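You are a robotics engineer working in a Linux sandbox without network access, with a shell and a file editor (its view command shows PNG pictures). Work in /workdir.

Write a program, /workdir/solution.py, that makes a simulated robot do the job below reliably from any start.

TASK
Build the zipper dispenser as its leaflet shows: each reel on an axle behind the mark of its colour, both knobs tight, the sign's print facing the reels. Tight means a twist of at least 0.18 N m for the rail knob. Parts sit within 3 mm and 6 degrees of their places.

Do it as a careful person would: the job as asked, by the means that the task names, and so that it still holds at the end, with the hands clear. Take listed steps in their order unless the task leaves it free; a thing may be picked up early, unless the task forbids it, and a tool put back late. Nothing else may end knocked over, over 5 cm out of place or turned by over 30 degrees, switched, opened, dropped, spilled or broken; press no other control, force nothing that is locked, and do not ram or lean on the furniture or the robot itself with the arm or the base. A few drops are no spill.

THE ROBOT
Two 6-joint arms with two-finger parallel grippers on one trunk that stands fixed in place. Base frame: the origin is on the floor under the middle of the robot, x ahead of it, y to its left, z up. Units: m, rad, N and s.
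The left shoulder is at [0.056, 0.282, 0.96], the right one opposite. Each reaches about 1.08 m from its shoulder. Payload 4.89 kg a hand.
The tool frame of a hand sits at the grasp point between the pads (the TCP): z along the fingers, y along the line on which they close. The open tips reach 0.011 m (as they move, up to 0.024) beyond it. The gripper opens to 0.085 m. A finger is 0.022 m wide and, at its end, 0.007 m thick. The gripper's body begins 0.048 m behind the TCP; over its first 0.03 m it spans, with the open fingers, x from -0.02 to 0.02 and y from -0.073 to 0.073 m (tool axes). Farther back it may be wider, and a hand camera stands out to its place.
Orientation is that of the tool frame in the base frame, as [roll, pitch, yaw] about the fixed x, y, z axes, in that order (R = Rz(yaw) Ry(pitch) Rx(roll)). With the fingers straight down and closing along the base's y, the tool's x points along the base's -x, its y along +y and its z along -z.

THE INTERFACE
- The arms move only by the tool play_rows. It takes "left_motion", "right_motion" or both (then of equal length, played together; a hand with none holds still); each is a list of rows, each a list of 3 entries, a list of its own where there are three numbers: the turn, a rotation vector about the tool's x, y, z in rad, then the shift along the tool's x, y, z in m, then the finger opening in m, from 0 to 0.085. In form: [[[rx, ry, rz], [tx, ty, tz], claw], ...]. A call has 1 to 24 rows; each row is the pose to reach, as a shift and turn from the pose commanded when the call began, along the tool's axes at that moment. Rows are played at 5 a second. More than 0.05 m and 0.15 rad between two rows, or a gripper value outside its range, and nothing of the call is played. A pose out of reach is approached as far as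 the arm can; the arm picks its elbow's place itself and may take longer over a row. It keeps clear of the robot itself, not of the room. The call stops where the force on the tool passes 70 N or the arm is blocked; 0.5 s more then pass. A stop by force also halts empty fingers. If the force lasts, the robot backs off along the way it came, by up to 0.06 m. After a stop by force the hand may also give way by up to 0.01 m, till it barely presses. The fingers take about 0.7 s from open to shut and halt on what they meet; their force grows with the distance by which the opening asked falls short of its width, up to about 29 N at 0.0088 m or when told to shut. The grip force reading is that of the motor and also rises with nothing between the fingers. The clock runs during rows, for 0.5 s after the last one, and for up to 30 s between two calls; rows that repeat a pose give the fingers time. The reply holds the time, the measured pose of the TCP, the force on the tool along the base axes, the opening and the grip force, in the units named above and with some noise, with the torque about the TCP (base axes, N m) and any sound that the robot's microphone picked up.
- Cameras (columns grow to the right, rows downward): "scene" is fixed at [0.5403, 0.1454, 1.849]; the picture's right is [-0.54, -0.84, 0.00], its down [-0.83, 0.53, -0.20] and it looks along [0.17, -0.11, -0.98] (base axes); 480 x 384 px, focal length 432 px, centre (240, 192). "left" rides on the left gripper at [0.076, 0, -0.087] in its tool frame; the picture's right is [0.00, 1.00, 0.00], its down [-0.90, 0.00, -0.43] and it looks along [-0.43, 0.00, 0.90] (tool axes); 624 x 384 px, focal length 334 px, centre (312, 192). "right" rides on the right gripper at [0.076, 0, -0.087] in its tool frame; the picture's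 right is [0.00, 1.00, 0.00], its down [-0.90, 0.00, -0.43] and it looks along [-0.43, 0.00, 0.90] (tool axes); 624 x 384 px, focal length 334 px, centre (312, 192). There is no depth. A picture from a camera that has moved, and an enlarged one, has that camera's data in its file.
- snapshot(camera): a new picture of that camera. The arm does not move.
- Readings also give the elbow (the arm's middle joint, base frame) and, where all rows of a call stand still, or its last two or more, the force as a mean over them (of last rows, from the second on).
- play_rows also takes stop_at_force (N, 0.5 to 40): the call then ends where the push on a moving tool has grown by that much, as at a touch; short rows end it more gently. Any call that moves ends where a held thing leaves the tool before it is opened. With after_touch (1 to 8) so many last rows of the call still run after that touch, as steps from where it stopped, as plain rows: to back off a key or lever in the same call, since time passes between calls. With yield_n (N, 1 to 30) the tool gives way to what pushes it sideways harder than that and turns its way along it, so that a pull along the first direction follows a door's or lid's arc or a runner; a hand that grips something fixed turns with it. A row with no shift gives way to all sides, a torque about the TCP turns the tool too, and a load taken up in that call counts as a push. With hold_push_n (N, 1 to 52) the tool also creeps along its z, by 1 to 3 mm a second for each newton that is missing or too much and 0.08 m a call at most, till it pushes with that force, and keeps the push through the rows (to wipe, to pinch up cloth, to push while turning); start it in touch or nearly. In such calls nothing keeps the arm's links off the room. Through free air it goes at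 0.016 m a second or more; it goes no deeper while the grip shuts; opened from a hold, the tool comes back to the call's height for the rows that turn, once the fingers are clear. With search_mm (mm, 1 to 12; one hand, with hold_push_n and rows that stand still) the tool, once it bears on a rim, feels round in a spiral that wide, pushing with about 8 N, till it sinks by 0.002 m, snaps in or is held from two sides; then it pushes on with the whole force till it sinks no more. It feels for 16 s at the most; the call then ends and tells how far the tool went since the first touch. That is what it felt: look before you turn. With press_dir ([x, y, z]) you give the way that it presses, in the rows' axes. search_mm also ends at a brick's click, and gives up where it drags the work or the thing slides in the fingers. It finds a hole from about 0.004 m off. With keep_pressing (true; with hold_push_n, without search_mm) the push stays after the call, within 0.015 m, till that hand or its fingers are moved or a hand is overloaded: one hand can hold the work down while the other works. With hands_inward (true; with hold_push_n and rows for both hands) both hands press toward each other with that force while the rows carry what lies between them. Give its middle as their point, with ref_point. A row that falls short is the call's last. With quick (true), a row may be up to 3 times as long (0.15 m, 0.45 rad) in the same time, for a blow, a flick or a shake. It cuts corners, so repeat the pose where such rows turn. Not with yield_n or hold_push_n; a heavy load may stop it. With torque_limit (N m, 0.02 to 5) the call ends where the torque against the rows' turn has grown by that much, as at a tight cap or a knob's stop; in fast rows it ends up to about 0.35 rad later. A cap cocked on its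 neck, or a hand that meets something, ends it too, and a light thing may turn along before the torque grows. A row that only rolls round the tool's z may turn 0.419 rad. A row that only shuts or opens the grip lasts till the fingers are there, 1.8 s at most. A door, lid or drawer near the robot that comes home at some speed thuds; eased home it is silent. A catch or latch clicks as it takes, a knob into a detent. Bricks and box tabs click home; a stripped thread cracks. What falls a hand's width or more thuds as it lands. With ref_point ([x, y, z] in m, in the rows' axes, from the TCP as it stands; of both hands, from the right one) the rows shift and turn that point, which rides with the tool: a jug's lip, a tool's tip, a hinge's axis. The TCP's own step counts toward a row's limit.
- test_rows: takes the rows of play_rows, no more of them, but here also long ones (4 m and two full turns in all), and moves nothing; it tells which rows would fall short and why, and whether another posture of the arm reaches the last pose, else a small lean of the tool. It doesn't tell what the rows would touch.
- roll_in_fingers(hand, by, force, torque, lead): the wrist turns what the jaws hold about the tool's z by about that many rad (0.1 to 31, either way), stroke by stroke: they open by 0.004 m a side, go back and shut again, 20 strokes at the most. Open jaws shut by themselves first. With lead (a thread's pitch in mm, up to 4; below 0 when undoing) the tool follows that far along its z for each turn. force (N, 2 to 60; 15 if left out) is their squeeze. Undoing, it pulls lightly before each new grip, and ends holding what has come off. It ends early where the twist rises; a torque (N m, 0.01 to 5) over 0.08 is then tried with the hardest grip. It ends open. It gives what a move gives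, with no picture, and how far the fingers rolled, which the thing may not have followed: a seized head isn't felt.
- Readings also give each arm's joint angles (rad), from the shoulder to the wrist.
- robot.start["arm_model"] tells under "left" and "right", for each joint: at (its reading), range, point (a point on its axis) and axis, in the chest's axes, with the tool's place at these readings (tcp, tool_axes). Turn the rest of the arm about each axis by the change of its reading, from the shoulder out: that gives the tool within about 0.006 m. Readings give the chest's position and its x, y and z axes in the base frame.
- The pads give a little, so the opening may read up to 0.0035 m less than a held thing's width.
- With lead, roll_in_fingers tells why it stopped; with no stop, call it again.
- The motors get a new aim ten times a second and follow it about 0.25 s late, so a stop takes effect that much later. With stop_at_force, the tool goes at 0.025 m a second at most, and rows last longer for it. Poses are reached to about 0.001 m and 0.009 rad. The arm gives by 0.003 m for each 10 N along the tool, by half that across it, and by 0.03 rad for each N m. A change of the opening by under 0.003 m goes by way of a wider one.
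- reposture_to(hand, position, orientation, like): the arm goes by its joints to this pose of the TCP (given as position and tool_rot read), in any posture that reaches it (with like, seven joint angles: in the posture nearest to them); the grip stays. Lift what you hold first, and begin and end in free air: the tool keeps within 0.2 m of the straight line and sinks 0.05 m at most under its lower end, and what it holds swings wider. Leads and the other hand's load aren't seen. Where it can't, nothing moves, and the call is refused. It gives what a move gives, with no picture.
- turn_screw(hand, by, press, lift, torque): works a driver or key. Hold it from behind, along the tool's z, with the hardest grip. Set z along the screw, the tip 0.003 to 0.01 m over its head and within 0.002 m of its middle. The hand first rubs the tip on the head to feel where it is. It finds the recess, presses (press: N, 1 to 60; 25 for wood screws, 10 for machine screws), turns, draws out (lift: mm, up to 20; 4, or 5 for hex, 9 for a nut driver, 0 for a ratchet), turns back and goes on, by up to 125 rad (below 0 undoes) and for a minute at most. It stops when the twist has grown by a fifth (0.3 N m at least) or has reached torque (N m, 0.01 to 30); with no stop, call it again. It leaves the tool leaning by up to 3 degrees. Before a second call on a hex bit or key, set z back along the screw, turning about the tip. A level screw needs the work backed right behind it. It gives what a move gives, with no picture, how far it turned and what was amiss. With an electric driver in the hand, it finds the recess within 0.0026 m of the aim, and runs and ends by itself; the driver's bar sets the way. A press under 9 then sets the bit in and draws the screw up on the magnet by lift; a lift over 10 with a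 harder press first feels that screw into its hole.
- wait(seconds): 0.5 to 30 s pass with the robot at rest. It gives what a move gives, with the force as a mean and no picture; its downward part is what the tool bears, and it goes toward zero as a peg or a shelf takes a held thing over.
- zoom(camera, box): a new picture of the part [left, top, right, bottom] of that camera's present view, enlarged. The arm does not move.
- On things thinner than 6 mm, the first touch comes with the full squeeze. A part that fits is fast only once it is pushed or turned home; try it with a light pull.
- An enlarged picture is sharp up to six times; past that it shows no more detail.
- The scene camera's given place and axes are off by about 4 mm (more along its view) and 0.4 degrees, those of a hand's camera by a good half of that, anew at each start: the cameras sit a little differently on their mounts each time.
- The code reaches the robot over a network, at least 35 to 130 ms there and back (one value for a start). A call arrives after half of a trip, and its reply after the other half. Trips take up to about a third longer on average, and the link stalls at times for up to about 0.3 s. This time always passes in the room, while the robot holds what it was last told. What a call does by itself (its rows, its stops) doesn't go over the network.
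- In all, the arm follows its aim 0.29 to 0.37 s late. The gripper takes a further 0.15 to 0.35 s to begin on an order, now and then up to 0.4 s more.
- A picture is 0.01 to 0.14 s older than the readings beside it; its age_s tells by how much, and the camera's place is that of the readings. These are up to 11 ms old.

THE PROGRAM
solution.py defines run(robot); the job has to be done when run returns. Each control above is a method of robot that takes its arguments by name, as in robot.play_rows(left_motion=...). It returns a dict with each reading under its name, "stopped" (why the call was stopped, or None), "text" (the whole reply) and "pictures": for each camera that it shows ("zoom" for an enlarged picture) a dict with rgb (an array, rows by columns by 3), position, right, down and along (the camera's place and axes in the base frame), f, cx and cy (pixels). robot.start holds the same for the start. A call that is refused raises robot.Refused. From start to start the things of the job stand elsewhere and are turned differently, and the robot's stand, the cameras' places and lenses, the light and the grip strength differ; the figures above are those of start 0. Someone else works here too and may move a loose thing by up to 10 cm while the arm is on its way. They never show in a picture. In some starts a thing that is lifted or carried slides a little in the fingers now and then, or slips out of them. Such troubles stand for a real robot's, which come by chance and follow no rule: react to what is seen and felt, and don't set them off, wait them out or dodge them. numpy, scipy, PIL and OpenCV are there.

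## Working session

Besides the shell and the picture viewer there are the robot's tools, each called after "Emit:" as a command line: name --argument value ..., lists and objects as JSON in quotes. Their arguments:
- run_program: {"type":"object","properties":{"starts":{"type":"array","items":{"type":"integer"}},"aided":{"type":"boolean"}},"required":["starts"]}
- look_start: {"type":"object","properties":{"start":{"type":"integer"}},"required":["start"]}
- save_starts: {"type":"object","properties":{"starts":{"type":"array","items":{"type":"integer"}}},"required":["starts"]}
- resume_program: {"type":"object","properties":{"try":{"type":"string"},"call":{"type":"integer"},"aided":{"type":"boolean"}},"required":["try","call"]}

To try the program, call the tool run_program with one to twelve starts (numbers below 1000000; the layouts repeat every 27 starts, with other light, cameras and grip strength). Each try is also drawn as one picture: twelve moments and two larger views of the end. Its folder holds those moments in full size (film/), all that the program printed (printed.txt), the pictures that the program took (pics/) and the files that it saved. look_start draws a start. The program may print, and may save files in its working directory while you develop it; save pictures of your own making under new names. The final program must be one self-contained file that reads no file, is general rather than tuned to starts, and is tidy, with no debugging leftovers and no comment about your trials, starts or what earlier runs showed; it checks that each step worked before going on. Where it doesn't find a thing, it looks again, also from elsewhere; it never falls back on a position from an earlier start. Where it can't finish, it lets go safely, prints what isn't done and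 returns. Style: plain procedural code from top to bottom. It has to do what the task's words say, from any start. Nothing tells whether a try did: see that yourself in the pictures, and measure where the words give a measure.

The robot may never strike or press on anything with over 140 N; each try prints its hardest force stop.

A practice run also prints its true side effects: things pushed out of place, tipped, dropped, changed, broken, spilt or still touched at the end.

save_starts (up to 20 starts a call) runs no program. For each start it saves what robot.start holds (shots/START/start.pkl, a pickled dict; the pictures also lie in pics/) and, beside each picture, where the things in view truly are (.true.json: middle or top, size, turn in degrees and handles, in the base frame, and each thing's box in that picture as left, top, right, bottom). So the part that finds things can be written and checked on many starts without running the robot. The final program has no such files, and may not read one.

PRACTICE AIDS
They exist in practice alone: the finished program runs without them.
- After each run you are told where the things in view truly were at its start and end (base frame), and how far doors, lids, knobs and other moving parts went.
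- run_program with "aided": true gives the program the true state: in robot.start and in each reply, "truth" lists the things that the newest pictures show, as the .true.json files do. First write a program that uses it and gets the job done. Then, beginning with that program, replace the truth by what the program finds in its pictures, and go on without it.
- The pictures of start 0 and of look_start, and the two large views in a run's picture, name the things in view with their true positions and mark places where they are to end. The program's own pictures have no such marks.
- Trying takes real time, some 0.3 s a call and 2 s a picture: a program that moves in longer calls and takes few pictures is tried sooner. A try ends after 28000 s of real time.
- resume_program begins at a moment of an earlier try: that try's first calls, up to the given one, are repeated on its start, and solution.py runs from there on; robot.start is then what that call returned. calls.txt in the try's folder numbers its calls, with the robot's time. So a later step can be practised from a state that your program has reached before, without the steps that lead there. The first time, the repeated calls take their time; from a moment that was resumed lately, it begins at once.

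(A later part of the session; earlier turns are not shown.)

```bash
cd /workdir; cat src/p2_vision.py
```

```text
# ---------------------------------------------------------------- pictures

TONE_STEP = 1 / 104


def tones_of(rgb):
    """A smoothed picture on a logarithmic scale."""
    tones = cv2.GaussianBlur(np.log(rgb / np.float32(25) + 1), (0, 0), 0.7)
    return np.round(tones / TONE_STEP).astype(np.uint8)


def make_view(picture, camera, blockers=(), opening=None):
    """A picture with its camera's pose and the solids that block its sight."""
    axes = np.c_[picture["right"], picture["down"], picture["along"]]
    given = pose(Rotation.from_matrix(axes).as_matrix(), picture["position"])
    f, rgb = picture["f"], np.asarray(picture["rgb"])
    return {"camera": camera, "given": given, "pose": given @ STATE["mount"][camera], "rgb": rgb,
            "K": np.array([[f, 0, picture["cx"] - 0.5], [0, f, picture["cy"] - 0.5], [0, 0, 1]]),
            "tones": tones_of(rgb), "blockers": list(blockers), "opening": opening, "slack": 0.6 * MM}


def project(view, points):
    p = (points - view["pose"][:3, 3]) @ view["pose"][:3, :3] @ view["K"].T
    return p[..., :2] / np.maximum(p[..., 2:], 1e-3)


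def in_picture(view, pixels, border=3):
    size = np.array(view["rgb"].shape[1::-1])
    return np.all((pixels > border) & (pixels < size - 1 - border), -1)


def sample(image, pixels):
    flat = np.clip(pixels, -9, 9999).astype(np.float32).reshape(-1, pixels.shape[-2], 2)
    values = cv2.remap(image, flat, None, cv2.INTER_LINEAR, borderMode=cv2.BORDER_REPLICATE)
    return values.reshape(pixels.shape[:-1] + image.shape[2:])


def colour_at(views, points, others=()):
    """The median colour of points over the views that show them, white being 1."""
    found = [np.zeros((0, 3))]
    for view in views:
        pixels = project(view, points)
        free = np.isinf(first_hit(view["blockers"] + list(others), points, view["pose"][:3, 3]))
        colours = sample(view["rgb"], pixels) / STATE["white"][view["camera"]]
        found.append(colours[free & in_picture(view, pixels)])
    found = np.vstack(found)
    return np.median(found, 0) if len(found) else np.full(3, np.nan)


def hue(colour):
    return np.nan_to_num((colour + 0.03) / (colour + 0.03).sum(), nan=1 / 3)


# ------------------------------------------------------------ edge fitting

def visible_edges(part, view, others):
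    """The points and directions of a part's edges that a view should show."""
    T, edges, eye = part["pose"], model_of(part)["edges"], view["pose"][:3, 3]
    points, rounding = place(T, edges[:, :3]), edges[:, 12:]
    along, normal1, normal2 = (edges[:, i:i + 3] @ T[:3, :3].T for i in (3, 6, 9))
    sight, outward = unit(eye - points), normal1 + normal2
    front1, front2 = (normal1 * sight).sum(1) > 0.05, (normal2 * sight).sum(1) > 0.05
    grazing = unit(np.cross(along, sight))
    grazing[(grazing * outward).sum(1) < 0] *= -1
    points = points + rounding * np.where((front1 & front2)[:, None], unit(outward), grazing)
    seen = (front1 | front2 | ~outward.any(1)) & (np.abs((along * sight).sum(1)) < 0.97)
    seen &= in_picture(view, project(view, points), 5) & ~(front1 & front2 & (rounding[:, 0] > 1.2 * MM))
    points, along = points[seen], along[seen]
    seen = np.isinf(first_hit(solids_of(part), points, eye, -0.45 * MM))
    seen &= np.isinf(first_hit(view["blockers"] + list(others), points, eye, 1.5 * MM))
    return points[seen], along[seen]


def match_edges(part, view, reach, others=()):
    """Looks across each edge for a step in tone, up to reach (m) from it.

    Gives the points, each one's miss (m), how the miss changes as the point
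    moves, the size of a pixel there, and how clear a step was found (0 to 1).
    """
    points, along = visible_edges(part, view, others)
    if not len(points):
        return points, np.zeros(0), points, np.zeros(0), np.zeros(0)
    pixels = project(view, points)
    tangent = unit(project(view, points + along * MM) - pixels)
    normal = tangent[:, ::-1] * (1, -1)
    pixel = (points - view["pose"][:3, 3]) @ view["pose"][:3, 2] / view["K"][0, 0]
    span = max(2.0, reach / np.median(pixel))
    steps = np.arange(-np.ceil(span) - 1.5, np.ceil(span) + 1.6, 0.5)
    line = pixels[:, None] + normal[:, None] * steps[:, None]
    strips = sample(view["tones"], line + np.arange(-2, 3)[:, None, None, None] * tangent[:, None])
    strips = strips * np.float32(TONE_STEP)
    profile = strips.mean(0)
    slope = np.linalg.norm(profile[:, 2:] - profile[:, :-2], axis=-1)
    sideways = np.linalg.norm(strips[4] - strips[0], axis=-1)[:, 2:-2] / 4
    before, here, after, steps = slope[:, :-2], slope[:, 1:-1], slope[:, 2:], steps[2:-2]
    peaks = (here >= before) & (here > after) & (here > 0.018) & (sideways < 0.6 * here)
    worth = peaks * np.sqrt(np.minimum(here, 0.3)) * np.exp(-(steps / span) ** 2)
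    at = np.arange(len(points)), worth.argmax(1)
    bend = np.minimum(before[at] - 2 * here[at] + after[at], -1e-6)
    miss = (steps[at[1]] + np.clip(0.25 * (before[at] - after[at]) / bend, -0.5, 0.5)) * pixel
    rate = np.stack([((project(view, points + 1e-5 * e) - pixels) * normal).sum(1)
                     for e in np.eye(3)], 1) / 1e-5 * pixel[:, None]
    return points, miss, rate, pixel, (worth[at] > 0) * np.clip(20 * here[at] - 0.1, 0, 1)


def edge_equations(part, view, reach, others, about):
    """Weighted rows that tie a small motion of the part to its edges' misses."""
    points, miss, rate, pixel, clear = match_edges(part, view, reach, others)
    rows, found = np.c_[rate, np.cross(points - about, rate)], clear > 0
    noise = np.hypot(0.5 * pixel, 0.2 * MM)
    return rows[found], miss[found], noise[found], np.maximum(reach / 2.5, noise[found] * 0.7)


def solve_edges(rows, miss, noise, tolerance, stiffness, pull):
    """The robust least-squares step, with a spring toward the first guess."""
    step = np.zeros(rows.shape[1])
    for _ in range(4):
        weight = 0.3 / noise ** 2 / (1 + ((miss - rows @ step) / tolerance) ** 2) ** 2
        weighted = rows.T * weight
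        step = np.linalg.solve(weighted @ rows + stiffness, weighted @ miss + stiffness @ pull)
    return step


def fit(part, views, reach=3 * MM, others=(), slack=(0.01,) * 3 + (0.2,) * 3, axes=np.eye(4), guess=None):
    """The part moved so that its edges lie on those in the views, beginning at a guessed pose.

    slack tells how far it may shift along and turn about the given axes.
    Each view's camera may shift too, by a slack of its own.  The result's
    support is the share of the shown edge samples that the views bear out.
    """
    first, slid = part, np.zeros((len(views), 3))
    part = dict(part, pose=part["pose"] if guess is None else guess)
    spin = np.kron(np.eye(2), axes[:3, :3])
    stiffness = np.diag(np.repeat([1, 1] + [view["slack"] for view in views], 3) ** -2.0)
    stiffness[:6, :6] = spin @ np.diag(1 / np.square(slack)) @ spin.T
    shifted = views
    for r in np.maximum(reach * np.array([1, 1, 0.7, 0.5, 0.35, 0.25, 0.1]), 0.6 * MM):
        about, equations = middle_of(part), []
        for own, view in zip(np.eye(len(views)), shifted):
            rows, *rest = edge_equations(part, view, r, others, about)
            equations.append([np.c_[rows, np.kron(-own, rows[:, :3])]] + rest)
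        pull = np.r_[middle_of(first) - about, turn_vector(first["pose"] @ inv(part["pose"])), -slid.ravel()]
        step = solve_edges(*map(np.concatenate, zip(*equations)), stiffness, pull)
        part["pose"], slid = nudged(part["pose"], step[:6], about), slid + step[6:].reshape(-1, 3)
        shifted = [dict(view, pose=shift(by) @ view["pose"]) for view, by in zip(views, slid)]
    matching = np.concatenate([matching_edges(part, view, others) for view in shifted])
    strain = np.mean([(by @ by) / view["slack"] ** 2 for view, by in zip(views, slid)])
    return dict(part, shown=len(matching), support=matching.sum() / (len(matching) + 10) - 0.02 * strain)


def matching_edges(part, view, others):
    """How well a view bears out each of a part's visible edge samples."""
    _, miss, _, pixel, clear = match_edges(part, view, 1.2 * MM, others)
    return clear * (np.abs(miss) < np.hypot(0.7 * pixel, 0.35 * MM))


def improve(part, views, others, good, tries):
    """Betters a poor fit by swinging it about edges that match and sliding it along them."""
    chance, corners = np.random.default_rng(0), skin(MODELS[part["kind"]]["solids"], 1.0)
    for count in range(tries):
        view = views[count % len(views)]
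        lines = np.hstack(visible_edges(part, view, others))[matching_edges(part, view, others) > 0.5]
        if part["support"] < good and len(lines):
            point, along = chance.choice(lines).reshape(2, 3)
            radius = np.linalg.norm(np.cross(place(part["pose"], corners) - point, along), axis=1).max()
            step = np.outer(chance.normal(size=2) * (0.005, 0.015 / radius), along).ravel()
            tried = fit(dict(part, pose=nudged(part["pose"], step, point)), views, 4 * MM, others)
            part = max(part, tried, key=lambda p: p["support"])
    return part


def refit(part, views, others, slack, axes=None, good=0.6):
    """The best fit near a part's pose, with wider guesses where the first is poor."""
    axes = shift(middle_of(part)) if axes is None else axes
    if part["kind"] == "knob":
        slack = np.minimum(slack, (1, 1, 1, 0.004, 0.004, 0.004))
    best = fit(part, views, 2.5 * MM, others, slack, axes)
    for step in np.random.default_rng(0).normal(size=(30, 2, 3)) * np.reshape(slack, (2, 3)):
        if best["support"] < good:
            guess = nudged(part["pose"], (step @ axes[:3, :3].T).ravel(), axes[:3, 3])
            tried = fit(part, views, 2.5 * MM, others, slack, axes, guess)
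            best = tried if tried["support"] > best["support"] + 0.03 else best
    return best


def edge_nearness(view, reach):
    """For twelve directions, how near each pixel lies to an edge that runs that way."""
    gx, gy = (cv2.Sobel(view["tones"], cv2.CV_32F, *order) for order in ((1, 0), (0, 1)))
    across = np.arctan2(2 * (gx * gy).sum(-1), (gx * gx - gy * gy).sum(-1)) / 2
    edges = cv2.Canny(view["tones"], 12, 24, L2gradient=True) > 0
    away = [ndimage.distance_transform_edt(~edges | (np.abs(np.cos(across - way)) > 0.25))
            for way in np.arange(12) * np.pi / 12]
    return np.exp(-(np.array(away, np.float32) / reach) ** 2)


def scan(part, views, others, poses, shifts):
    """For each of these poses of a part, the shift at which its edges best meet those in the views.

    Gives the shifted poses, the likeliest first.
    """
    total, count = np.zeros((len(poses), len(shifts))), np.full((len(poses), 1), 30)
    for view in views:
        nearness = edge_nearness(view, 1.5 * MM * view["K"][0, 0] / distance(view["pose"], part["pose"]))
        for n, T in enumerate(poses):
            points, along = visible_edges(dict(part, pose=T), view, others)
            du, dv = (project(view, points + along * MM) - project(view, points)).T
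            ways = np.round(np.arctan2(dv, du) * 12 / np.pi).astype(int) % 12
            pixels = project(view, points + shifts[:, None])
            inside = in_picture(view, pixels)
            u, v = np.moveaxis(np.round(pixels * inside[..., None]).astype(int), -1, 0)
            total[n] += (nearness[ways, v, u] * inside).sum(1)
            count[n] += len(points)
    return [shift(shifts[total[n].argmax()]) @ poses[n] for n in np.argsort(-(total / count).max(1))]


def on_anchor(view, anchor, others):
    """A view with its camera's pose set by what it shows of a part that stands still."""
    seen = fit(anchor, [dict(view, slack=0.1 * MM)], 2.5 * MM, others, (0.001,) * 3 + (0.003,) * 3)
    if seen["support"] < 0.45:
        return dict(view, correction=np.eye(4), support=seen["support"], slack=1 * MM)
    correction = anchor["pose"] @ inv(seen["pose"])
    return dict(view, pose=correction @ view["pose"], correction=correction, support=seen["support"],
                slack=0.2 * MM if seen["support"] > 0.6 else 0.6 * MM)


def calibrate(views, reaches):
    """Fits the base's pose and both hand cameras' mounts to views of the base."""
    base = STATE["base"]
    stiffness = np.diag(1 / np.square([0.05] * 3 + [0.002, 0.002, 0.2] + ([0.002] * 3 + [0.003] * 3) * 2))
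    for reach in reaches:
        about, equations = base["pose"][:3, 3], []
        for view in views:
            rows, *rest = edge_equations(base, view, reach, (), about)
            wide, R = np.c_[rows, np.zeros((len(rows), 12))], view["pose"][:3, :3]
            moment = rows[:, 3:] + np.cross(about - view["pose"][:3, 3], rows[:, :3])
            column = 6 + 6 * HANDS.index(view["camera"])
            wide[:, column:column + 6] = -np.c_[rows[:, :3] @ R, moment @ R]
            equations.append([wide] + rest)
        pull = np.r_[np.zeros(3), np.cross(base["pose"][:3, 2], EZ), np.concatenate(
            [-np.r_[STATE["mount"][h][:3, 3], turn_vector(STATE["mount"][h])] for h in HANDS])]
        rows, miss, noise, tolerance = map(np.concatenate, zip(*equations))
        step = solve_edges(rows, miss, 6 * noise, 1.5 * tolerance, stiffness, pull)
        base["pose"] = nudged(base["pose"], step[:6], about)
        for hand, own in zip(HANDS, step[6:].reshape(2, 6)):
            STATE["mount"][hand] = STATE["mount"][hand] @ shift(own[:3]) @ turn(own[3:])
        for view in views:
            view["pose"] = view["given"] @ STATE["mount"][view["camera"]]
    border = np.array([np.add(m, (sx * 7, y, 0)) for m in MARKS for sx in (1, -1) for y in (-8, 0, 8)])
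    for hand in HANDS:
        own = [view for view in views if view["camera"] == hand and view["K"][0, 0] > 400]
        STATE["white"][hand] = STATE["white"][hand] * colour_at(own, place(base["pose"], border * MM))
    return np.concatenate([matching_edges(base, view, ()) for view in views]).mean()


def search_base(views):
    """A rough pose of the base: where the views look most like a drawing of it."""
    cell, size, origin = 0.004, 85, np.array([0.3, -0.8])
    x, y = (np.indices((size * 4, size * 4)) - size * 2 + 0.5) * cell / 4 / MM
    drawing = np.where((np.abs(x) < 81) & (np.abs(y) < 145), 0.3, 0.4)
    for places, half_x, half_y, tone in ((MORTISES, 18, 7, 0.0), ([SIGN_SLOT], 3, 80, 0.0),
                                         (MARKS, 8, 15, 0.9), (MARKS, 5.5, 12.5, 0.5)):
        for px, py, _ in places:
            drawing[(np.abs(x - px) < half_x) & (np.abs(y - py) < half_y)] = tone
    drawing = cv2.resize(drawing.astype(np.float32), (size, size), interpolation=cv2.INTER_AREA)
    drawing -= cv2.GaussianBlur(drawing, (0, 0), 4)
    grid = np.moveaxis(np.indices((250, 400)), 0, -1) * cell + origin
    best = (-1, None)
    for z in np.arange(0.70, 0.86, 0.01):
        points = np.dstack([grid, np.full(grid.shape[:2], z)])
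        total, count = 0, 0
        for view in views:
            pixels = project(view, points)
            tones = sample(cv2.GaussianBlur(view["tones"].mean(2) * TONE_STEP, (0, 0), 0.8), pixels)
< truncated lines 275-303 >
...1, 21), np.uint8))


def stereo_depths(a, b):
    """A view straight down from a with the depths that it shares with b (0: none)."""
    eye, f, size = a["pose"][:3, 3], 334.0, (960, 700)
    baseline = distance(a["pose"], b["pose"])
    x = (b["pose"][:3, 3] - eye) / baseline
    y = unit(np.cross(-EZ, x))
    down = {"pose": pose(np.c_[x, y, np.cross(x, y)], eye),
            "K": np.array([[f, 0, size[0] / 2 + 70], [0, f, size[1] / 2], [0, 0, 1]])}
    least = f * baseline / (eye[2] + 0.1)
    images, masks = [], []
    for view, slide in ((a, 0), (b, least)):
        K = down["K"] + slide * np.outer(EX, EZ)
        warp = K @ down["pose"][:3, :3].T @ view["pose"][:3, :3] @ inv(view["K"])
        images.append(cv2.warpPerspective(view["rgb"], warp, size, flags=cv2.INTER_CUBIC,
                                          borderMode=cv2.BORDER_REPLICATE))
        masks.append(cv2.warpPerspective(clear_mask(view), warp, size, flags=cv2.INTER_NEAREST))
    matcher = cv2.StereoSGBM_create(0, 176, 5, P1=300, P2=2000, disp12MaxDiff=1, preFilterCap=15,
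                                    uniquenessRatio=10, speckleWindowSize=60, speckleRange=1,
                                    mode=cv2.STEREO_SGBM_MODE_SGBM_3WAY)
    disparity = matcher.compute(*images) / np.float32(16)
    row, column = np.indices(disparity.shape)
    shared = masks[0] & masks[1][row, np.clip(column - disparity, 0, size[0] - 1).astype(int)]
    depths = f * baseline / (disparity + least)
    valid = (disparity > 0) & (shared > 0)
    left, top, width, height = cv2.boundingRect(valid.astype(np.uint8))
    depths = np.where(valid, depths, 0)[top:top + height, left:left + width]
    down["depths"] = np.pad(depths, 1).astype(np.float16)
    down["K"][:2, 2] -= left - 1, top - 1
    return down


def cell_points(heights):
    """The middles of the map's cells, at these heights."""
    xy = (np.moveaxis(np.indices(heights.shape), 0, -1) + 0.5) * CELL + STATE["corner"][:2]
    return np.dstack([xy, heights])


def cells_of(points):
    index = np.floor((points[..., :2] - STATE["corner"][:2]) / CELL).astype(int)
    return np.clip(index[..., 0], 0, MAP_CELLS[0] - 1), np.clip(index[..., 1], 0, MAP_CELLS[1] - 1)


def surface_points(pairs):
    """The places where the pairs' depths gather."""
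    votes = np.zeros(MAP_CELLS, np.uint8)
    for pair in pairs:
        row, column = np.nonzero(pair["depths"])
        rays = np.c_[column, row, np.ones(len(row))] @ inv(pair["K"]).T
        points = place(pair["pose"], rays * pair["depths"][row, column, None])
        index = np.floor((points - STATE["corner"]) / CELL).astype(int)
        votes[tuple(index[np.all((index >= 0) & (index < MAP_CELLS), 1)].T)] += 1
    found = []
    for i in range(1, MAP_CELLS[0] - 1):
        sheet = ndimage.correlate(votes[i - 1:i + 2].sum(0, np.float32), [[1, 2, 1]] * 3)
        j, k = np.nonzero(((sheet >= 10) & (sheet >= ndimage.maximum_filter1d(sheet, 5, 1)))[:, 1:-1])
        below, at, above = (sheet[j, k + n] for n in range(3))
        level = k + 1 + 0.5 * (below - above) / np.minimum(below - 2 * at + above, -1)
        found.append(np.c_[np.full(len(j), i), j, level])
    return STATE["corner"] + (np.vstack(found) + 0.5) * CELL


def stereo_heights(views):
    """The height of the top surface in each cell; NaN where none was seen."""
    pairs = [stereo_depths(a, b) for a, b in itertools.combinations(views, 2)
             if a["camera"] == b["camera"] and 0.06 < distance(a["pose"], b["pose"]) < 0.13]
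    points = surface_points(pairs)
    # A surface counts where more pairs see it than see through it.
    seen, through = np.zeros((2, len(points)))
    for pair in pairs:
        last = np.array(pair["depths"].shape[::-1]) - 1
        column, row = np.clip(project(pair, points) + 0.5, 0, last).astype(int).T
        beyond = pair["depths"][row, column] - (points - pair["pose"][:3, 3]) @ pair["pose"][:3, 2]
        seen += np.abs(beyond) < 4 * MM
        through += beyond > 8 * MM
    points = points[(seen >= 2) & (seen > 0.7 * through)]
    heights = np.zeros(MAP_CELLS[:2], np.float32)
    np.maximum.at(heights, cells_of(points), points[:, 2])
    return np.where(ndimage.binary_opening(heights > 0, np.ones((2, 2))), heights, np.nan)


def map_colours(views, heights):
    """The colour of each cell, from the three views that stand most nearly over it."""
    points = cell_points(heights)
    away, colours = np.full((3,) + heights.shape, 9.0), np.zeros((3,) + points.shape, np.float32)
    for view in views:
        pixels = project(view, points)
        aside = np.linalg.norm(points[..., :2] - view["pose"][:2, 3], axis=-1)
        better = in_picture(view, pixels) & (sample(clear_mask(view), pixels) > 0) & (aside < away.max(0))
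        slot = (away[:, better].argmax(0), *np.nonzero(better))
        away[slot] = aside[better]
        colours[slot] = sample(view["rgb"], pixels)[better] / STATE["white"][view["camera"]]
    return np.median(colours, 0)


def disc(radius):
    cells = int(round(radius / CELL))
    return cv2.getStructuringElement(cv2.MORPH_ELLIPSE, (2 * cells + 1, 2 * cells + 1))


def filled(heights):
    """Heights with each gap taken from the nearest seen cell, and how far that is."""
    away, nearest = ndimage.distance_transform_edt(np.isnan(heights), return_indices=True)
    return heights[tuple(nearest)], away * CELL


def is_green(colours):
    r, g, b = np.moveaxis(colours, -1, 0)
    return (g > 1.1 * r) & (g > 1.08 * b) & (g > 0.18)


def hull_of(mask):
    hull = np.zeros(mask.shape, np.uint8)
    cv2.fillConvexPoly(hull, cv2.convexHull(cv2.findNonZero(mask.astype(np.uint8))), 1)
    return hull > 0


def make_map(views):
    """Heights and colours of the bench, with the tray and bench made flat."""
    seen = stereo_heights(views)
    base = STATE["base"]["pose"][:3, 3]
    tray = base[2] - BASE_HEIGHT * MM
    bench = np.median(seen[seen < tray - 3 * MM])
    heights, away = filled(seen)
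    heights = cv2.medianBlur(heights, 3)
    x, y, _ = np.moveaxis(cell_points(heights), -1, 0)
    top = ndimage.binary_opening(np.abs(seen - bench) < 4 * MM, disc(0.012))
    behind = x > base[0] + 0.1
    past_edge = ~hull_of(top) & ~behind & (away > 0)
    felt = is_green(map_colours(views, np.full_like(heights, tray)))
    heights = np.where(felt & (heights < tray + 0.03), np.minimum(heights, tray), heights)
    heights = np.where(past_edge, bench, np.maximum(heights, bench)).astype(np.float32)
    # What stands unseen at the back may be tall, and a wall may rise where the bench ends.
    unseen = np.where(behind, np.minimum(2.2 * np.maximum(away - 5 * MM, 0), bench + 0.3 - heights), 0)
    unseen[y > y[top].max() - 8 * MM] = 2.0
    return {"heights": heights, "unseen": unseen.astype(np.float32), "known": away < 3 * MM,
            "clutter": np.where((away == 0) | past_edge, heights, np.nan), "fringe": np.zeros_like(felt),
            "colours": map_colours(views, heights), "bench": bench, "tray": tray, "views": views}


# ----------------------------------------------------------- finding parts

def top_of(solids, xy):
    """The height of solids over points of the plane; -inf beside them."""
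    high = np.c_[xy, np.full(len(xy), 2.0)]
    return 2.0 - 4.0 * first_hit(solids, high, high - 4.0 * EZ)


def resting_turns(kind, odd):
    """The usual or the odd ways a part may lie, before it is turned about the vertical."""
    tilts, rolls = {
        "upright": (np.linspace(0, 180, 17), (0, 90)), "reel": ((0, 90), (0,)), "axle": ((90,), (0,)),
        "knob": ((0, 90), (0,)), "rail": ((0,), (0,)), "sign": ((0,), (0,))}[kind]
    if odd:
        aslant = range(15, 166, 15)
        tilts, rolls = {
            "upright": (aslant, (18, 36, 54, 72, 108, 126, 144, 162)), "rail": ((90, 180), (90,)),
            "sign": ((-90, -70, -30, 30, 70, 90), (90,))}.get(kind, (aslant, (0,)))
    return [turn(np.radians(tilt) * EX) @ turn(np.radians(roll) * EZ)
            for tilt, roll in itertools.product(tilts, rolls) if tilt or not roll]


def could_be(kind, colours):
    """The cells whose colour suits this kind of part."""
    r, g, b = np.moveaxis(colours, -1, 0)
    most, least = colours.max(-1), colours.min(-1)
    if kind == "upright":
        return (r > 1.04 * g) & (r > 1.25 * b)
    if kind == "knob":
        return (most < 0.42) & (most - least < 0.07)
    if kind in ("axle", "rail"):
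        return (most > 0.38) & (most - least < 0.2 * most) & ~is_green(colours)
    return ~is_green(colours) | (kind == "sign")


def stencil(kind, T):
    """Cell offsets under a turned part with its heights there, and the same round it."""
    solids = moved(T, MODELS[kind]["solids"])
    corners = skin(solids, 1.0)
    size = (np.abs(corners[:, :2]).max(0) / CELL).astype(int) + 7
    offsets = np.moveaxis(np.indices(2 * size + 1), 0, -1) - size
    top = top_of(solids, offsets.reshape(-1, 2) * CELL).reshape(offsets.shape[:2])
    away, nearest = ndimage.distance_transform_edt(np.isinf(top), return_indices=True)
    top = top[tuple(nearest)]
    under = (away == 0) & (top > cv2.dilate(top, np.ones((3, 3))) - 6 * MM)
    picks = []
    for mask, heights in ((under, top), ((away > 2.4) & (away < 3.6), top)):
        keep = np.random.default_rng(0).permutation(mask.sum())[:90]
        picks += [offsets[mask][keep], heights[mask][keep]]
    return picks + [corners[:, 2].min()]


def stencil_scores(kind, T, seeds, suits):
    """How well the turned part explains the map at each seed cell, and its height there."""
    heights, known = STATE["map"]["heights"], STATE["map"]["known"]
    under, top, around, rim, lowest = stencil(kind, T)
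    row = (MAP_CELLS[1], 1)
    under, around = (((seeds @ row)[:, None] + cells @ row) % heights.size for cells in (under, around))
    heights, known, suits = heights.ravel(), known.ravel(), suits.ravel()
    rest = heights[under] - top.astype(np.float32)
    z = np.sort(rest, 1)[:, len(top) // 2]
    tolerance = 4 * MM if kind == "upright" else 6 * MM
    fits = np.where(known[under], np.exp(-((rest - z[:, None]) / tolerance) ** 2), 0.5) * suits[under]
    apart = np.maximum((heights[around] < z[:, None] + rim - 7 * MM) | ~suits[around], 0.8 * ~known[around])
    return fits.mean(1) * apart.mean(1) * (z + lowest > STATE["map"]["bench"] - 7 * MM), z


def nearest_views(views, point, count):
    views = sorted(views, key=lambda view: np.linalg.norm(view["pose"][:2, 3] - point[:2]))[:3 * count]
    return [view for view in views if in_picture(view, project(view, point), 25)
            and np.isinf(first_hit(view["blockers"], point[None], view["pose"][:3, 3], 3 * MM)[0])][:count]


def guesses_for(kind, count, taken, odd):
    """The poses of a part that best explain the map, several for each likely place."""
    heights, suits = STATE["map"]["heights"], could_be(kind, STATE["map"]["colours"])
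    points = cell_points(heights)
    suits &= gap_to(taken, points) > 3 * MM
    least = {"reel": 0.018, "sign": 0.06}.get(kind, 0.007)
    raised = suits & (heights > STATE["map"]["bench"] + least) & STATE["map"]["known"]
    raised = ndimage.binary_opening(raised, np.ones((2, 2)))
    raised &= np.indices(raised.shape).sum(0) % 2 == 0
    seeds = np.argwhere(raised)
    seeds = seeds[seeds[:, 0] % 2 == 0] if kind in ("upright", "reel") else seeds
    centre = shift(-MODELS[kind]["solids"][0][0][:3, 3])
    step = {"rail": 2, "sign": 3}.get(kind, 10)
    best = []
    for rest in resting_turns(kind, odd):
        symmetric = MODELS[kind]["round"] and abs(rest[2, 2]) > 0.99
        for yaw in np.radians(np.arange(0, 1 if symmetric else 360 if kind == "upright" else 180, step)):
            T = turn(yaw * EZ) @ rest @ centre
            score, z = stencil_scores(kind, T, seeds, suits)
            for n in np.argsort(-score)[:40]:
                if score[n] > 0.25:
                    best.append((score[n], shift([*points[tuple(seeds[n])][:2], z[n]]) @ T))
    guesses, middles = [], np.zeros((0, 3))
    for score, T in sorted(best, key=lambda found: -found[0]):
        part = {"kind": kind, "pose": T, "likeness": score}
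        near = [guesses[n] for n in np.nonzero(np.linalg.norm(middles - middle_of(part), axis=1) < 0.03)[0]]
        if len(near) < 8 and (not near or score > 0.6 * near[0]["likeness"]) and not any(
                np.all(np.less(offness(part, g["pose"]), (6 * MM, 0.3))) for g in near):
            guesses.append(part)
            middles = np.vstack([middles, middle_of(part)])
        if len(guesses) >= 12 * count:
            break
    return guesses


def offness(part, target):
    """By how far and by what angle a part is off a pose, its symmetry aside."""
    model = MODELS[part["kind"]]
    same = target @ np.array(model["same"])
    if model["round"]:
        angles = np.arccos(np.clip(same[:, :3, 2] @ part["pose"][:3, 2], -1, 1))
    else:
        angles = angle(same, part["pose"])
    return distance(target, part["pose"]), angles.min()


def at_any_heading(part, views, others):
    """The best fit of a part that may be turned any way about the vertical, near its place."""
    poses = [nudged(part["pose"], np.r_[0, 0, 0, a * EZ], middle_of(part)) for a in np.radians(range(0, 360, 5))]
    shifts = np.array([(x, y, 0) for x in range(-24, 25, 2) for y in range(-24, 25, 2)]) * MM
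    fits = [fit(dict(part, pose=T), views, 4 * MM, others) for T in scan(part, views[:4], others, poses, shifts)[:5]]
    return max(fits, key=lambda p: p["support"])


def search_parts(kind, count, others, odd):
    """Up to count parts of a kind in the map, apart from the known others."""
    taken = [solid for part in others for solid in solids_of(part)]
    fitted, rescanned = [], []
    for guess in guesses_for(kind, count, taken, odd):
        guess["views"] = nearest_views(STATE["map"]["views"], middle_of(guess), 8)
        if guess["views"]:
            fitted.append(fit(guess, guess["views"], 4 * MM, taken, (0.004,) * 3 + (0.1,) * 3))
    # On a plain ground the map blurs a part's outline, and only the edges in the views tell its heading.
    for part in fitted:
        settled = rescanned + [rival for rival in fitted if rival["support"] > 0.5]
        if part["likeness"] > 0.45 and all(np.linalg.norm(middle_of(p) - middle_of(part)) > 0.04 for p in settled):
            rescanned += [part, at_any_heading(part, part["views"], taken)]
    # A part may stand in one of the holes in the base's slab.
    found, filled_up = [], [solid for part in others for solid in solids_of(part)[part["kind"] == "base":]]
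    for part in sorted(fitted + rescanned[1::2], key=lambda p: -p["support"] - 0.3 * p["likeness"]):
        inside = place(part["pose"], 0.8 * skin(MODELS[kind]["solids"], 0.01))
        if len(found) < count and (gap_to(filled_up, inside) < 2 * MM).mean() < 0.08:
            found.append(improve(part, part["views"], taken, 0.6, 30) if part["likeness"] > 0.6 else part)
            filled_up += solids_of(found[-1])
    return found
```

```bash
cd /workdir; cat src/p3_motion.py
```

```text
# --------------------------------------------------------------- obstacles

GAPS = np.array([0, 2, 4, 7, 10, 15]) * MM
ARM_RADIUS, ARMS_APART = 0.07, 0.04
HAND_BALLS = np.array([(0, 0, -0.15, 0.05), (0, 0, -0.105, 0.06), (0.07, 0, -0.1, 0.035)]
                      + [(0, s * y, z, 0.04) for s in (1, -1) for y, z in ((0.035, -0.06), (0.02, -0.01))])
DOWN = turn(np.pi * EY)
PARKED = {"left": shift((0.4, 0.3, 1.12)) @ DOWN, "right": shift((0.4, -0.42, 1.12)) @ DOWN}


def tops(solids):
    """A height map of solids alone."""
    heights = np.full(MAP_CELLS[:2], -np.inf, np.float32)
    points = cell_points(heights)[..., :2]
    for at, half, is_round in solids:
        i, j = cells_of(skin([(at, half, False)], 1.0))
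        window = np.s_[i.min():i.max() + 1, j.min():j.max() + 1]
        top = top_of([(at, half, is_round)], points[window].reshape(-1, 2))
        heights[window] = np.maximum(heights[window], top.reshape(heights[window].shape))
    return heights


def adopt(part):
    """Lets a part's model stand for what the map shows there; whatever stands on the base stays in the map."""
    top, clutter = tops(solids_of(part)), STATE["map"]["clutter"]
    near, seen = cv2.dilate(top, disc(8 * MM)), clutter.copy()
    clutter[near > 0] = np.nan
    if part["kind"] == "base":
        clutter[top > 0] = np.where(seen > near + 12 * MM, seen, STATE["map"]["tray"])[top > 0]
    STATE["map"]["fringe"] |= cv2.dilate(top, disc(20 * MM)) > 0
    STATE["parts"].append(part)


def forget(part):
    STATE["parts"] = [rest for rest in STATE["parts"] if rest is not part]


def all_solids(without=()):
    return [solid for part in STATE["parts"] if not any(part is w for w in without)
            for solid in solids_of(part)]


def obstacles(without=()):
    """Height maps of all things but these parts, grown by each gap and by the arm's radius."""
    seen = STATE["map"]["clutter"]
    specks = seen - cv2.morphologyEx(np.nan_to_num(seen), cv2.MORPH_OPEN, disc(4 * MM)) > 0.012
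    heights = filled(np.where(specks & STATE["map"]["fringe"], np.nan, seen))[0] + STATE["map"]["unseen"]
    heights = np.maximum(heights, tops(all_solids(without))).astype(np.float32)
    return [cv2.dilate(heights, disc(gap)) + 0.75 * gap for gap in (*GAPS, ARM_RADIUS)]


@functools.lru_cache(None)
def hand_points(opening_mm):
    solids = hand_solids(opening_mm * MM)
    points = np.vstack([skin(solids[:12], 0.008), skin(solids[12:], 0.013)])
    return points[gap_to(solids, points) > -2 * MM].astype(np.float32)


def balls(hand, poses):
    """Spheres that cover an arm: middles for each tool pose, and radii."""
    links = arm_shape(hand, arm_joints(hand, poses)[0])[1]
    radii = np.r_[np.full(links.shape[-2], ARM_RADIUS), HAND_BALLS[:, 3]]
    return np.concatenate([links, place(poses, HAND_BALLS[:, :3])], -2), radii


def arms_apart(hand, poses, beside):
    """The distance between the arms, for each pose of one hand and all these poses of the other."""
    (ours, radii), (theirs, _) = balls(hand, poses), balls(other(hand), np.array(beside))
    apart = np.linalg.norm(ours[..., None, None, :] - theirs, axis=-1) - radii[:, None, None] - radii
    return apart.min((-1, -2, -3))


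def clearance(hand, poses, opening, field, beside, load=np.zeros((0, 3)), apart=ARMS_APART):
    """The gap that hand and load keep at each tool pose, while the other hand is at the poses beside.

    It is -1 where hand or load lack room, -2 where the arm's links do, and -3 out of reach or at the other arm.
    """
    flat = poses.reshape(-1, 4, 4)
    q, reached = arm_joints(hand, flat)
    gaps = np.where(reached, GAPS[-1], -3.0)
    points = np.vstack([hand_points(round(opening / MM)), load]).astype(np.float32)
    for chunk in np.array_split(np.nonzero(reached)[0], reached.sum() // 300 + 1):
        cloud = place(flat[chunk].astype(np.float32), points)
        owner, cloud = np.repeat(chunk, len(points)), cloud.reshape(-1, 3)
        for level in range(len(GAPS))[::-1]:
            close = cloud[:, 2] < field[level][cells_of(cloud)]
            owner, cloud = owner[close], cloud[close]
            gaps[owner] = GAPS[level - 1] if level else -1
        links = arm_shape(hand, q[chunk])[1]
        gaps[chunk[np.any(links[..., 2] < field[-1][cells_of(links)], 1)]] = -2
        gaps[chunk[arms_apart(hand, flat[chunk], beside) < apart]] = -3
    return gaps.reshape(poses.shape[:-2])


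# ------------------------------------------------------------------ motion

MOTOR_STEP = np.repeat([0.7 * MM, 0.0053], 3)
JOINT_LEVERS = np.array([0.8, 0.8, 0.5, 0.3, 0.26, 0.1])


class Trouble(Exception):
    """A step went wrong.  Before the next try the part that it names is looked at, or else the whole bench."""

    def __init__(self, text, part=None):
        super().__init__(text)
        self.part = part


def other(hand):
    return HANDS[1 - HANDS.index(hand)]


def call(name, **arguments):
    reply = getattr(STATE["robot"], name)(**arguments)
    STATE["readings"].update(reply)
    for hand, part in STATE["held"].items():
        part["pose"] = tool(hand) @ part["grip"]
    return reply


def reading(hand, name):
    return np.array(STATE["readings"][f"{hand}_{name}"], float)


def tool(hand):
    return pose(Rotation.from_euler("xyz", reading(hand, "tool_rot")).as_matrix(), reading(hand, "position"))


def motion(hand, poses):
    """The rows that take a hand through poses, as an argument of a call."""
    steps = inv(STATE["aim"][hand]) @ poses
    return {f"{hand}_motion": [[spin.tolist(), step.tolist(), float(STATE["claw"][hand])]
                               for spin, step in zip(turn_vector(steps), steps[:, :3, 3])]}


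def is_in_reach(hand, poses):
    """Whether the robot itself finds that it can follow a path, as far as that stays within half a turn."""
    poses = np.array(poses)[np.maximum.accumulate(angle(np.array(poses), STATE["aim"][hand])) < 2.9]
    some = poses[np.linspace(len(poses) - 1, 0, min(len(poses), 24)).astype(int)[::-1]]
    return "fall short" not in call("test_rows", **motion(hand, some))["text"]


def play(hand, poses, **options):
    """Moves a hand through poses; tells why it stopped short, if it did."""
    for first in range(0, len(poses), 22):
        batch = np.array(poses[first:first + 22])
        reply = call("play_rows", **motion(hand, batch), **options)
        stopped = reply["stopped"] or ("out of reach" if "out of reach" in reply["text"] else None)
        STATE["aim"][hand] = batch[distance(batch, tool(hand)).argmin() if stopped else -1]
        # Rows count from the commanded pose, which lies within a motor step of the measured one.
        for either in HANDS if stopped else [hand]:
            aim, now = STATE["aim"][either], tool(either)
            off = np.r_[(aim - now)[:3, 3], turn_vector(aim @ inv(now))]
            STATE["aim"][either] = nudged(now, 0.85 * np.clip(off, -MOTOR_STEP, MOTOR_STEP), now[:3, 3])
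        if stopped:
            return stopped
    return None


def set_claw(hand, opening):
    STATE["claw"][hand] = min(opening, WIDEST)
    play(hand, [STATE["aim"][hand]] * 3)
    return float(reading(hand, "grip_width"))


def eased(length, spin, stride):
    """Shares of a way, from 0 to 1, that start and end gently."""
    count = int(np.ceil(max(length / stride, spin / (3 * stride), 1)))
    t = np.cumsum([0, 0.35, 0.7] + [1] * (count - 2) + [0.7, 0.35] if count > 1 else [0, 1.0])
    return t[:, None] / t[-1]


def glide(A, B, stride, long_way=False):
    """Poses along the line from A to B; the closing line's slope changes evenly."""
    a, b = (Rotation.from_matrix((T @ DOWN)[:3, :3]).as_euler("ZXY") for T in (A, B))
    change = (b - a + np.pi) % (2 * np.pi) - np.pi
    change[0] -= long_way * np.sign(change[0]) * 2 * np.pi
    spin = np.hypot(np.hypot(change[0], change[2]), change[1]) + 0.5 * min(abs(change[0]), abs(change[2]))
    t = eased(distance(A, B), spin, stride)
    poses = np.tile(np.eye(4), (len(t), 1, 1))
    poses[:, :3, :3] = Rotation.from_euler("ZXY", a + t * change).as_matrix()
    poses[:, :3, 3] = A[:3, 3] + t * (B - A)[:3, 3]
    return poses @ DOWN


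def swing(hand, A, B, stride):
    """Poses from A to B as all joints turn evenly."""
    a, b = arm_joints(hand, np.array([A, B]))[0]
    poses = arm_shape(hand, np.linspace(a, b, 21))[0]
    t = eased(20 * distance(poses[1:], poses[:-1]).max(), 20 * angle(poses[1:], poses[:-1]).max(), stride)
    return arm_shape(hand, a + t * (b - a))[0]


def ways_up(T):
    """Directions that lead from a pose into the open: straight up, back along the fingers, aslant."""
    return np.array([EZ, -T[:3, 2]] + [EZ + lean * spot(turn(heading * EZ), -EX) for lean in (0.3, 1.0)
                                       for heading in np.radians((0, 45, -45, 90, -90, 135, -135, 180))])


def gauge(hand, field):
    """A function that gives a hand's clearance at poses, with its present load and the other hand where it is."""
    part, beside = STATE["held"].get(hand), [tool(other(hand))]
    load = skin(moved(part["grip"], MODELS[part["kind"]]["solids"]), 0.008) if part else np.zeros((0, 3))
    width = part["width"] if part else max(STATE["claw"][hand], float(reading(hand, "grip_width")))
    return functools.partial(clearance, hand, opening=width, field=field, beside=beside, load=load,
                             apart=min(ARMS_APART, arms_apart(hand, tool(hand), beside)) - 0.005)


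def wander(hand, start, goal, gap_at, margin):
    """Poses between which even swings lead from start to goal; None if none are found.

    Trees of postures grow from both ends till they meet.  A held part is not tipped far, least of all a reel's bore.
    """
    ends, chance, part = np.array([start, goal]), STATE["chance"], STATE["held"].get(hand)
    level, leeway = (part["grip"][:3, 2], 0.15) if part and part["kind"] == "reel" else (EY, 0.3 if part else 1)
    steepest = np.abs(ends[:, 2, :3] @ level).max() + leeway

    def advance(a, b):
        q = np.linspace(a, b, int(np.linalg.norm((b - a) * JOINT_LEVERS) / 0.01) + 2)
        poses = arm_shape(hand, q)[0]
        blocked = (gap_at(poses) < margin) | (np.abs(poses[:, 2, :3] @ level) > steepest)
        return q[max(blocked.argmax() - 2, 0)] if blocked.any() else b

    def grow(tree, toward):
        path = min(tree, key=lambda path: np.linalg.norm((path[-1] - toward) * JOINT_LEVERS))
        tree.append(path + [advance(path[-1], toward)])
        return tree[-1]

    trees = [[[q]] for q in arm_joints(hand, ends)[0]]
    for n in range(300):
        own, rest = trees[n % 2], trees[1 - n % 2]
        step = chance.normal(size=6) * chance.choice((0.02, 0.05, 0.12)) / JOINT_LEVERS
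        ours = grow(own, np.clip(own[chance.integers(len(own))][-1] + step, *JOINT_RANGE.T))
        theirs = grow(rest, ours[-1])
        if np.allclose(ours[-1], theirs[-1]):
            path, kept = (ours + theirs[-2::-1])[::(-1) ** n], [0]
            while kept[-1] < len(path) - 1:
                kept.append(next((m for m in range(len(path) - 1, kept[-1], -1)
                                  if np.allclose(advance(path[kept[-1]], path[m]), path[m])), kept[-1] + 1))
            return list(arm_shape(hand, np.array(path)[kept])[0])
    return None


def route(hand, goal, gap_at, margin, roundabout=False):
    """The poses of a path up, across and down that keeps a margin; None if there is none.

    Near its ends the path may be as tight as these are.
    """
    def is_free(poses, least):
        return (np.abs(np.diff(arm_joints(hand, poses)[0], axis=0)).max() < 0.3
                and all(gap_at(some).min() >= least for some in (poses[1::6], poses[1:])))

    def legs_from(T):
        least = min(gap_at(T), 4 * MM if margin > 4 * MM else 0)
        for height in (0, 0.015, 0.03, 0.05, 0.08, 0.12, 0.17):
            ends = np.array([shift(height * way) @ T for way in ways_up(T)])
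            free = (end for end in ends[gap_at(ends) >= margin] if is_free(glide(T, end, 0.012), least))
            yield from ((height, end) for end in itertools.islice(free, 1))

    def across(A, B):
        if roundabout:
            stops = wander(hand, A, B, gap_at, margin) or []
            return [swing(hand, a, b, stride) for a, b in zip(stops, stops[1:])]
        return next(([way(A, B, stride)] for way in ways if is_free(way(A, B, 0.012), margin)), [])

    start, stride, ways = tool(hand), 0.035, [glide, functools.partial(glide, long_way=True)]
    if hand not in STATE["held"]:
        stride, ways = 0.045, ways + [functools.partial(swing, hand)]
    pairs = itertools.product(legs_from(start), legs_from(goal)) if gap_at(goal) >= -1 else ()
    for (h1, A), (h2, B) in sorted(pairs, key=lambda pair: pair[0][0] + pair[1][0])[:1 if roundabout else None]:
        legs = across(A, B)
        if legs:
            legs = [glide(start, A, stride)] * (h1 > 0) + legs + [glide(B, goal, stride)] * (h2 > 0)
            poses = [T for leg in legs for T in [*leg[1:], leg[-1]]]
            return poses if is_in_reach(hand, poses) else None
    return None


def travel(hand, goal, field=None):
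    """Takes a hand to a pose through free air, warily if that pose is tight; False if no path is found."""
    field = field or obstacles([STATE["held"].get(hand)])
    poses = route(hand, goal, gauge(hand, field), 10 * MM)
    if poses is None and other(hand) not in STATE["held"] and goal is not PARKED[hand]:
        park(other(hand))
    gap_at = gauge(hand, field)
    for margin, roundabout in itertools.product((10 * MM, 4 * MM), (False, True)):
        poses = poses or route(hand, goal, gap_at, margin, roundabout)
    if poses is None:
        return False
    stopped = play(hand, poses) if gap_at(goal) >= 0 else play(hand, poses, stop_at_force=8)
    if stopped:
        raise Trouble(f"the {hand} arm stopped on its way: {stopped}")
    return True


def is_parked(hand):
    return distance(tool(hand), PARKED[hand]) < 0.01 and angle(tool(hand), PARKED[hand]) < 0.1


def park(hand):
    if not is_parked(hand) and not travel(hand, PARKED[hand]):
        raise Trouble(f"the {hand} arm can't get out of the way")


def go_straight(hand, goal, stride=0.02, **options):
    return play(hand, [*glide(STATE["aim"][hand], goal, stride)[1:], goal], **options)


def settle(hand, goal):
    """Brings a hand that is near a pose exactly there."""
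    stopped = go_straight(hand, goal, 0.004, stop_at_force=8)
    if stopped:
        raise Trouble(f"the {hand} arm stopped: {stopped}")


# ----------------------------------------------------------------- looking

def picture(hand, point=None, width=None):
    """A view by a hand's camera, enlarged to show that width (m) round a point."""
    if point is None:
        shot = call("snapshot", camera=hand)["pictures"][hand]
    else:
        lens = {"pose": tool(hand) @ CAMERA @ STATE["mount"][hand], "K": STATE["lens"][hand]["K"]}
        whole = np.array(STATE["lens"][hand]["rgb"].shape[1::-1], float)
        wanted = width * lens["K"][0, 0] / spot(inv(lens["pose"]), point)[2]
        size = whole * np.clip(wanted / whole[0], 1 / 6, 0.95)
        corner = np.clip(project(lens, point) - size / 2, 0, whole - size)
        shot = call("zoom", camera=hand, box=np.r_[corner, corner + size].tolist())["pictures"]["zoom"]
    opening = float(reading(hand, "grip_width"))
    blockers = moved(tool(hand), finger_solids(opening))
    blockers += moved(tool(other(hand)), hand_solids(float(reading(other(hand), "grip_width"))))
    return make_view(shot, hand, blockers, opening)


def poses_that_show(eyes, point, dip=0.2):
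    """For each camera place, 24 tool poses that show a point above the fingers."""
    rolls = np.array([turn(a * EZ) @ turn(-dip * EX) @ inv(CAMERA) for a in np.arange(24) * np.pi / 12])
    return np.array([frame(point - eye, EX, eye) @ rolls for eye in eyes])


def strain(q):
    """A cost for postures near the arm's limits, in which its readings are less exact."""
    return np.interp(q[..., 2], (0.2, 0.5, 0.75), (2, 0.5, 0)) + np.maximum(np.abs(q[..., 4] - np.pi / 2) - 0.7, 0)


def go_to_best(hand, poses, costs, beside=None, roll=None):
    """Moves a hand to the cheapest of these poses that is free; False if none is."""
    field = obstacles([STATE["held"].get(hand)])
    beside = beside or [PARKED[other(hand)]]
    q = arm_joints(hand, poses)[0]
    now = arm_joints(hand, tool(hand))[0]
    now[5] = now[5] if roll is None else roll
    costs = (costs + 0.2 * np.abs(q - now).sum(-1) + strain(q)).ravel()
    poses = poses.reshape(-1, 4, 4)
    free = np.nonzero(clearance(hand, poses, STATE["claw"][hand], field, beside) >= GAPS[-1])[0]
    return any(travel(hand, poses[n], field) for n in free[np.argsort(costs[free])][:4])


def look(hand, points, width, without=(), earlier=(), slant=0.6, busy=None):
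    """A view of points from where they show well, apart from earlier views; None if there is none.

    without holds the parts on which the points lie; a flat one isn't looked at edge-on.
    busy holds the poses of the other hand, if that is to stay where it is.
    """
    if not busy and other(hand) not in STATE["held"]:
        park(other(hand))
    middle = points.mean(0)
    tilt, around = (a.ravel() for a in np.meshgrid((0.25, 0.5, 0.75, 1.0, 1.2), np.arange(16) * np.pi / 8))
    ways = np.c_[np.sin(tilt) * np.cos(around), np.sin(tilt) * np.sin(around), np.cos(tilt)]
    eyes = middle + max(0.24, 1.15 * np.ptp(points, axis=0).max()) * ways
    sight = points[:, None] + np.geomspace(0.03, 0.9, 40)[:, None] * (eyes[:, None] - points)[:, :, None]
    hidden = np.any(sight[..., 2] < obstacles([*without, *STATE["held"].values()])[0][cells_of(sight)], -1)
    if busy:
        blockers = moved(busy[0], hand_solids(float(reading(other(hand), "grip_width"))))
        hidden |= np.array([np.isfinite(first_hit(blockers, points, eye)) for eye in eyes])
    costs = 4 * hidden.mean(1) + 1.5 * np.abs(tilt - slant)
    for part in (part for part in without if "face" in model_of(part)):
        costs += 5 * np.maximum(0.5 - np.abs(ways @ part["pose"][:3, :3] @ model_of(part)["face"]), 0)
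    for view in earlier:
        costs += 3 * (ways @ unit(view["pose"][:3, 3] - middle)) ** 2
    if go_to_best(hand, poses_that_show(eyes, middle), costs[:, None], busy):
        return picture(hand, middle, width)
    return None


def nearer_hand(point):
    return min(HANDS, key=lambda hand: np.linalg.norm(spot(MIRROR[hand], SHOULDER) - point))
```

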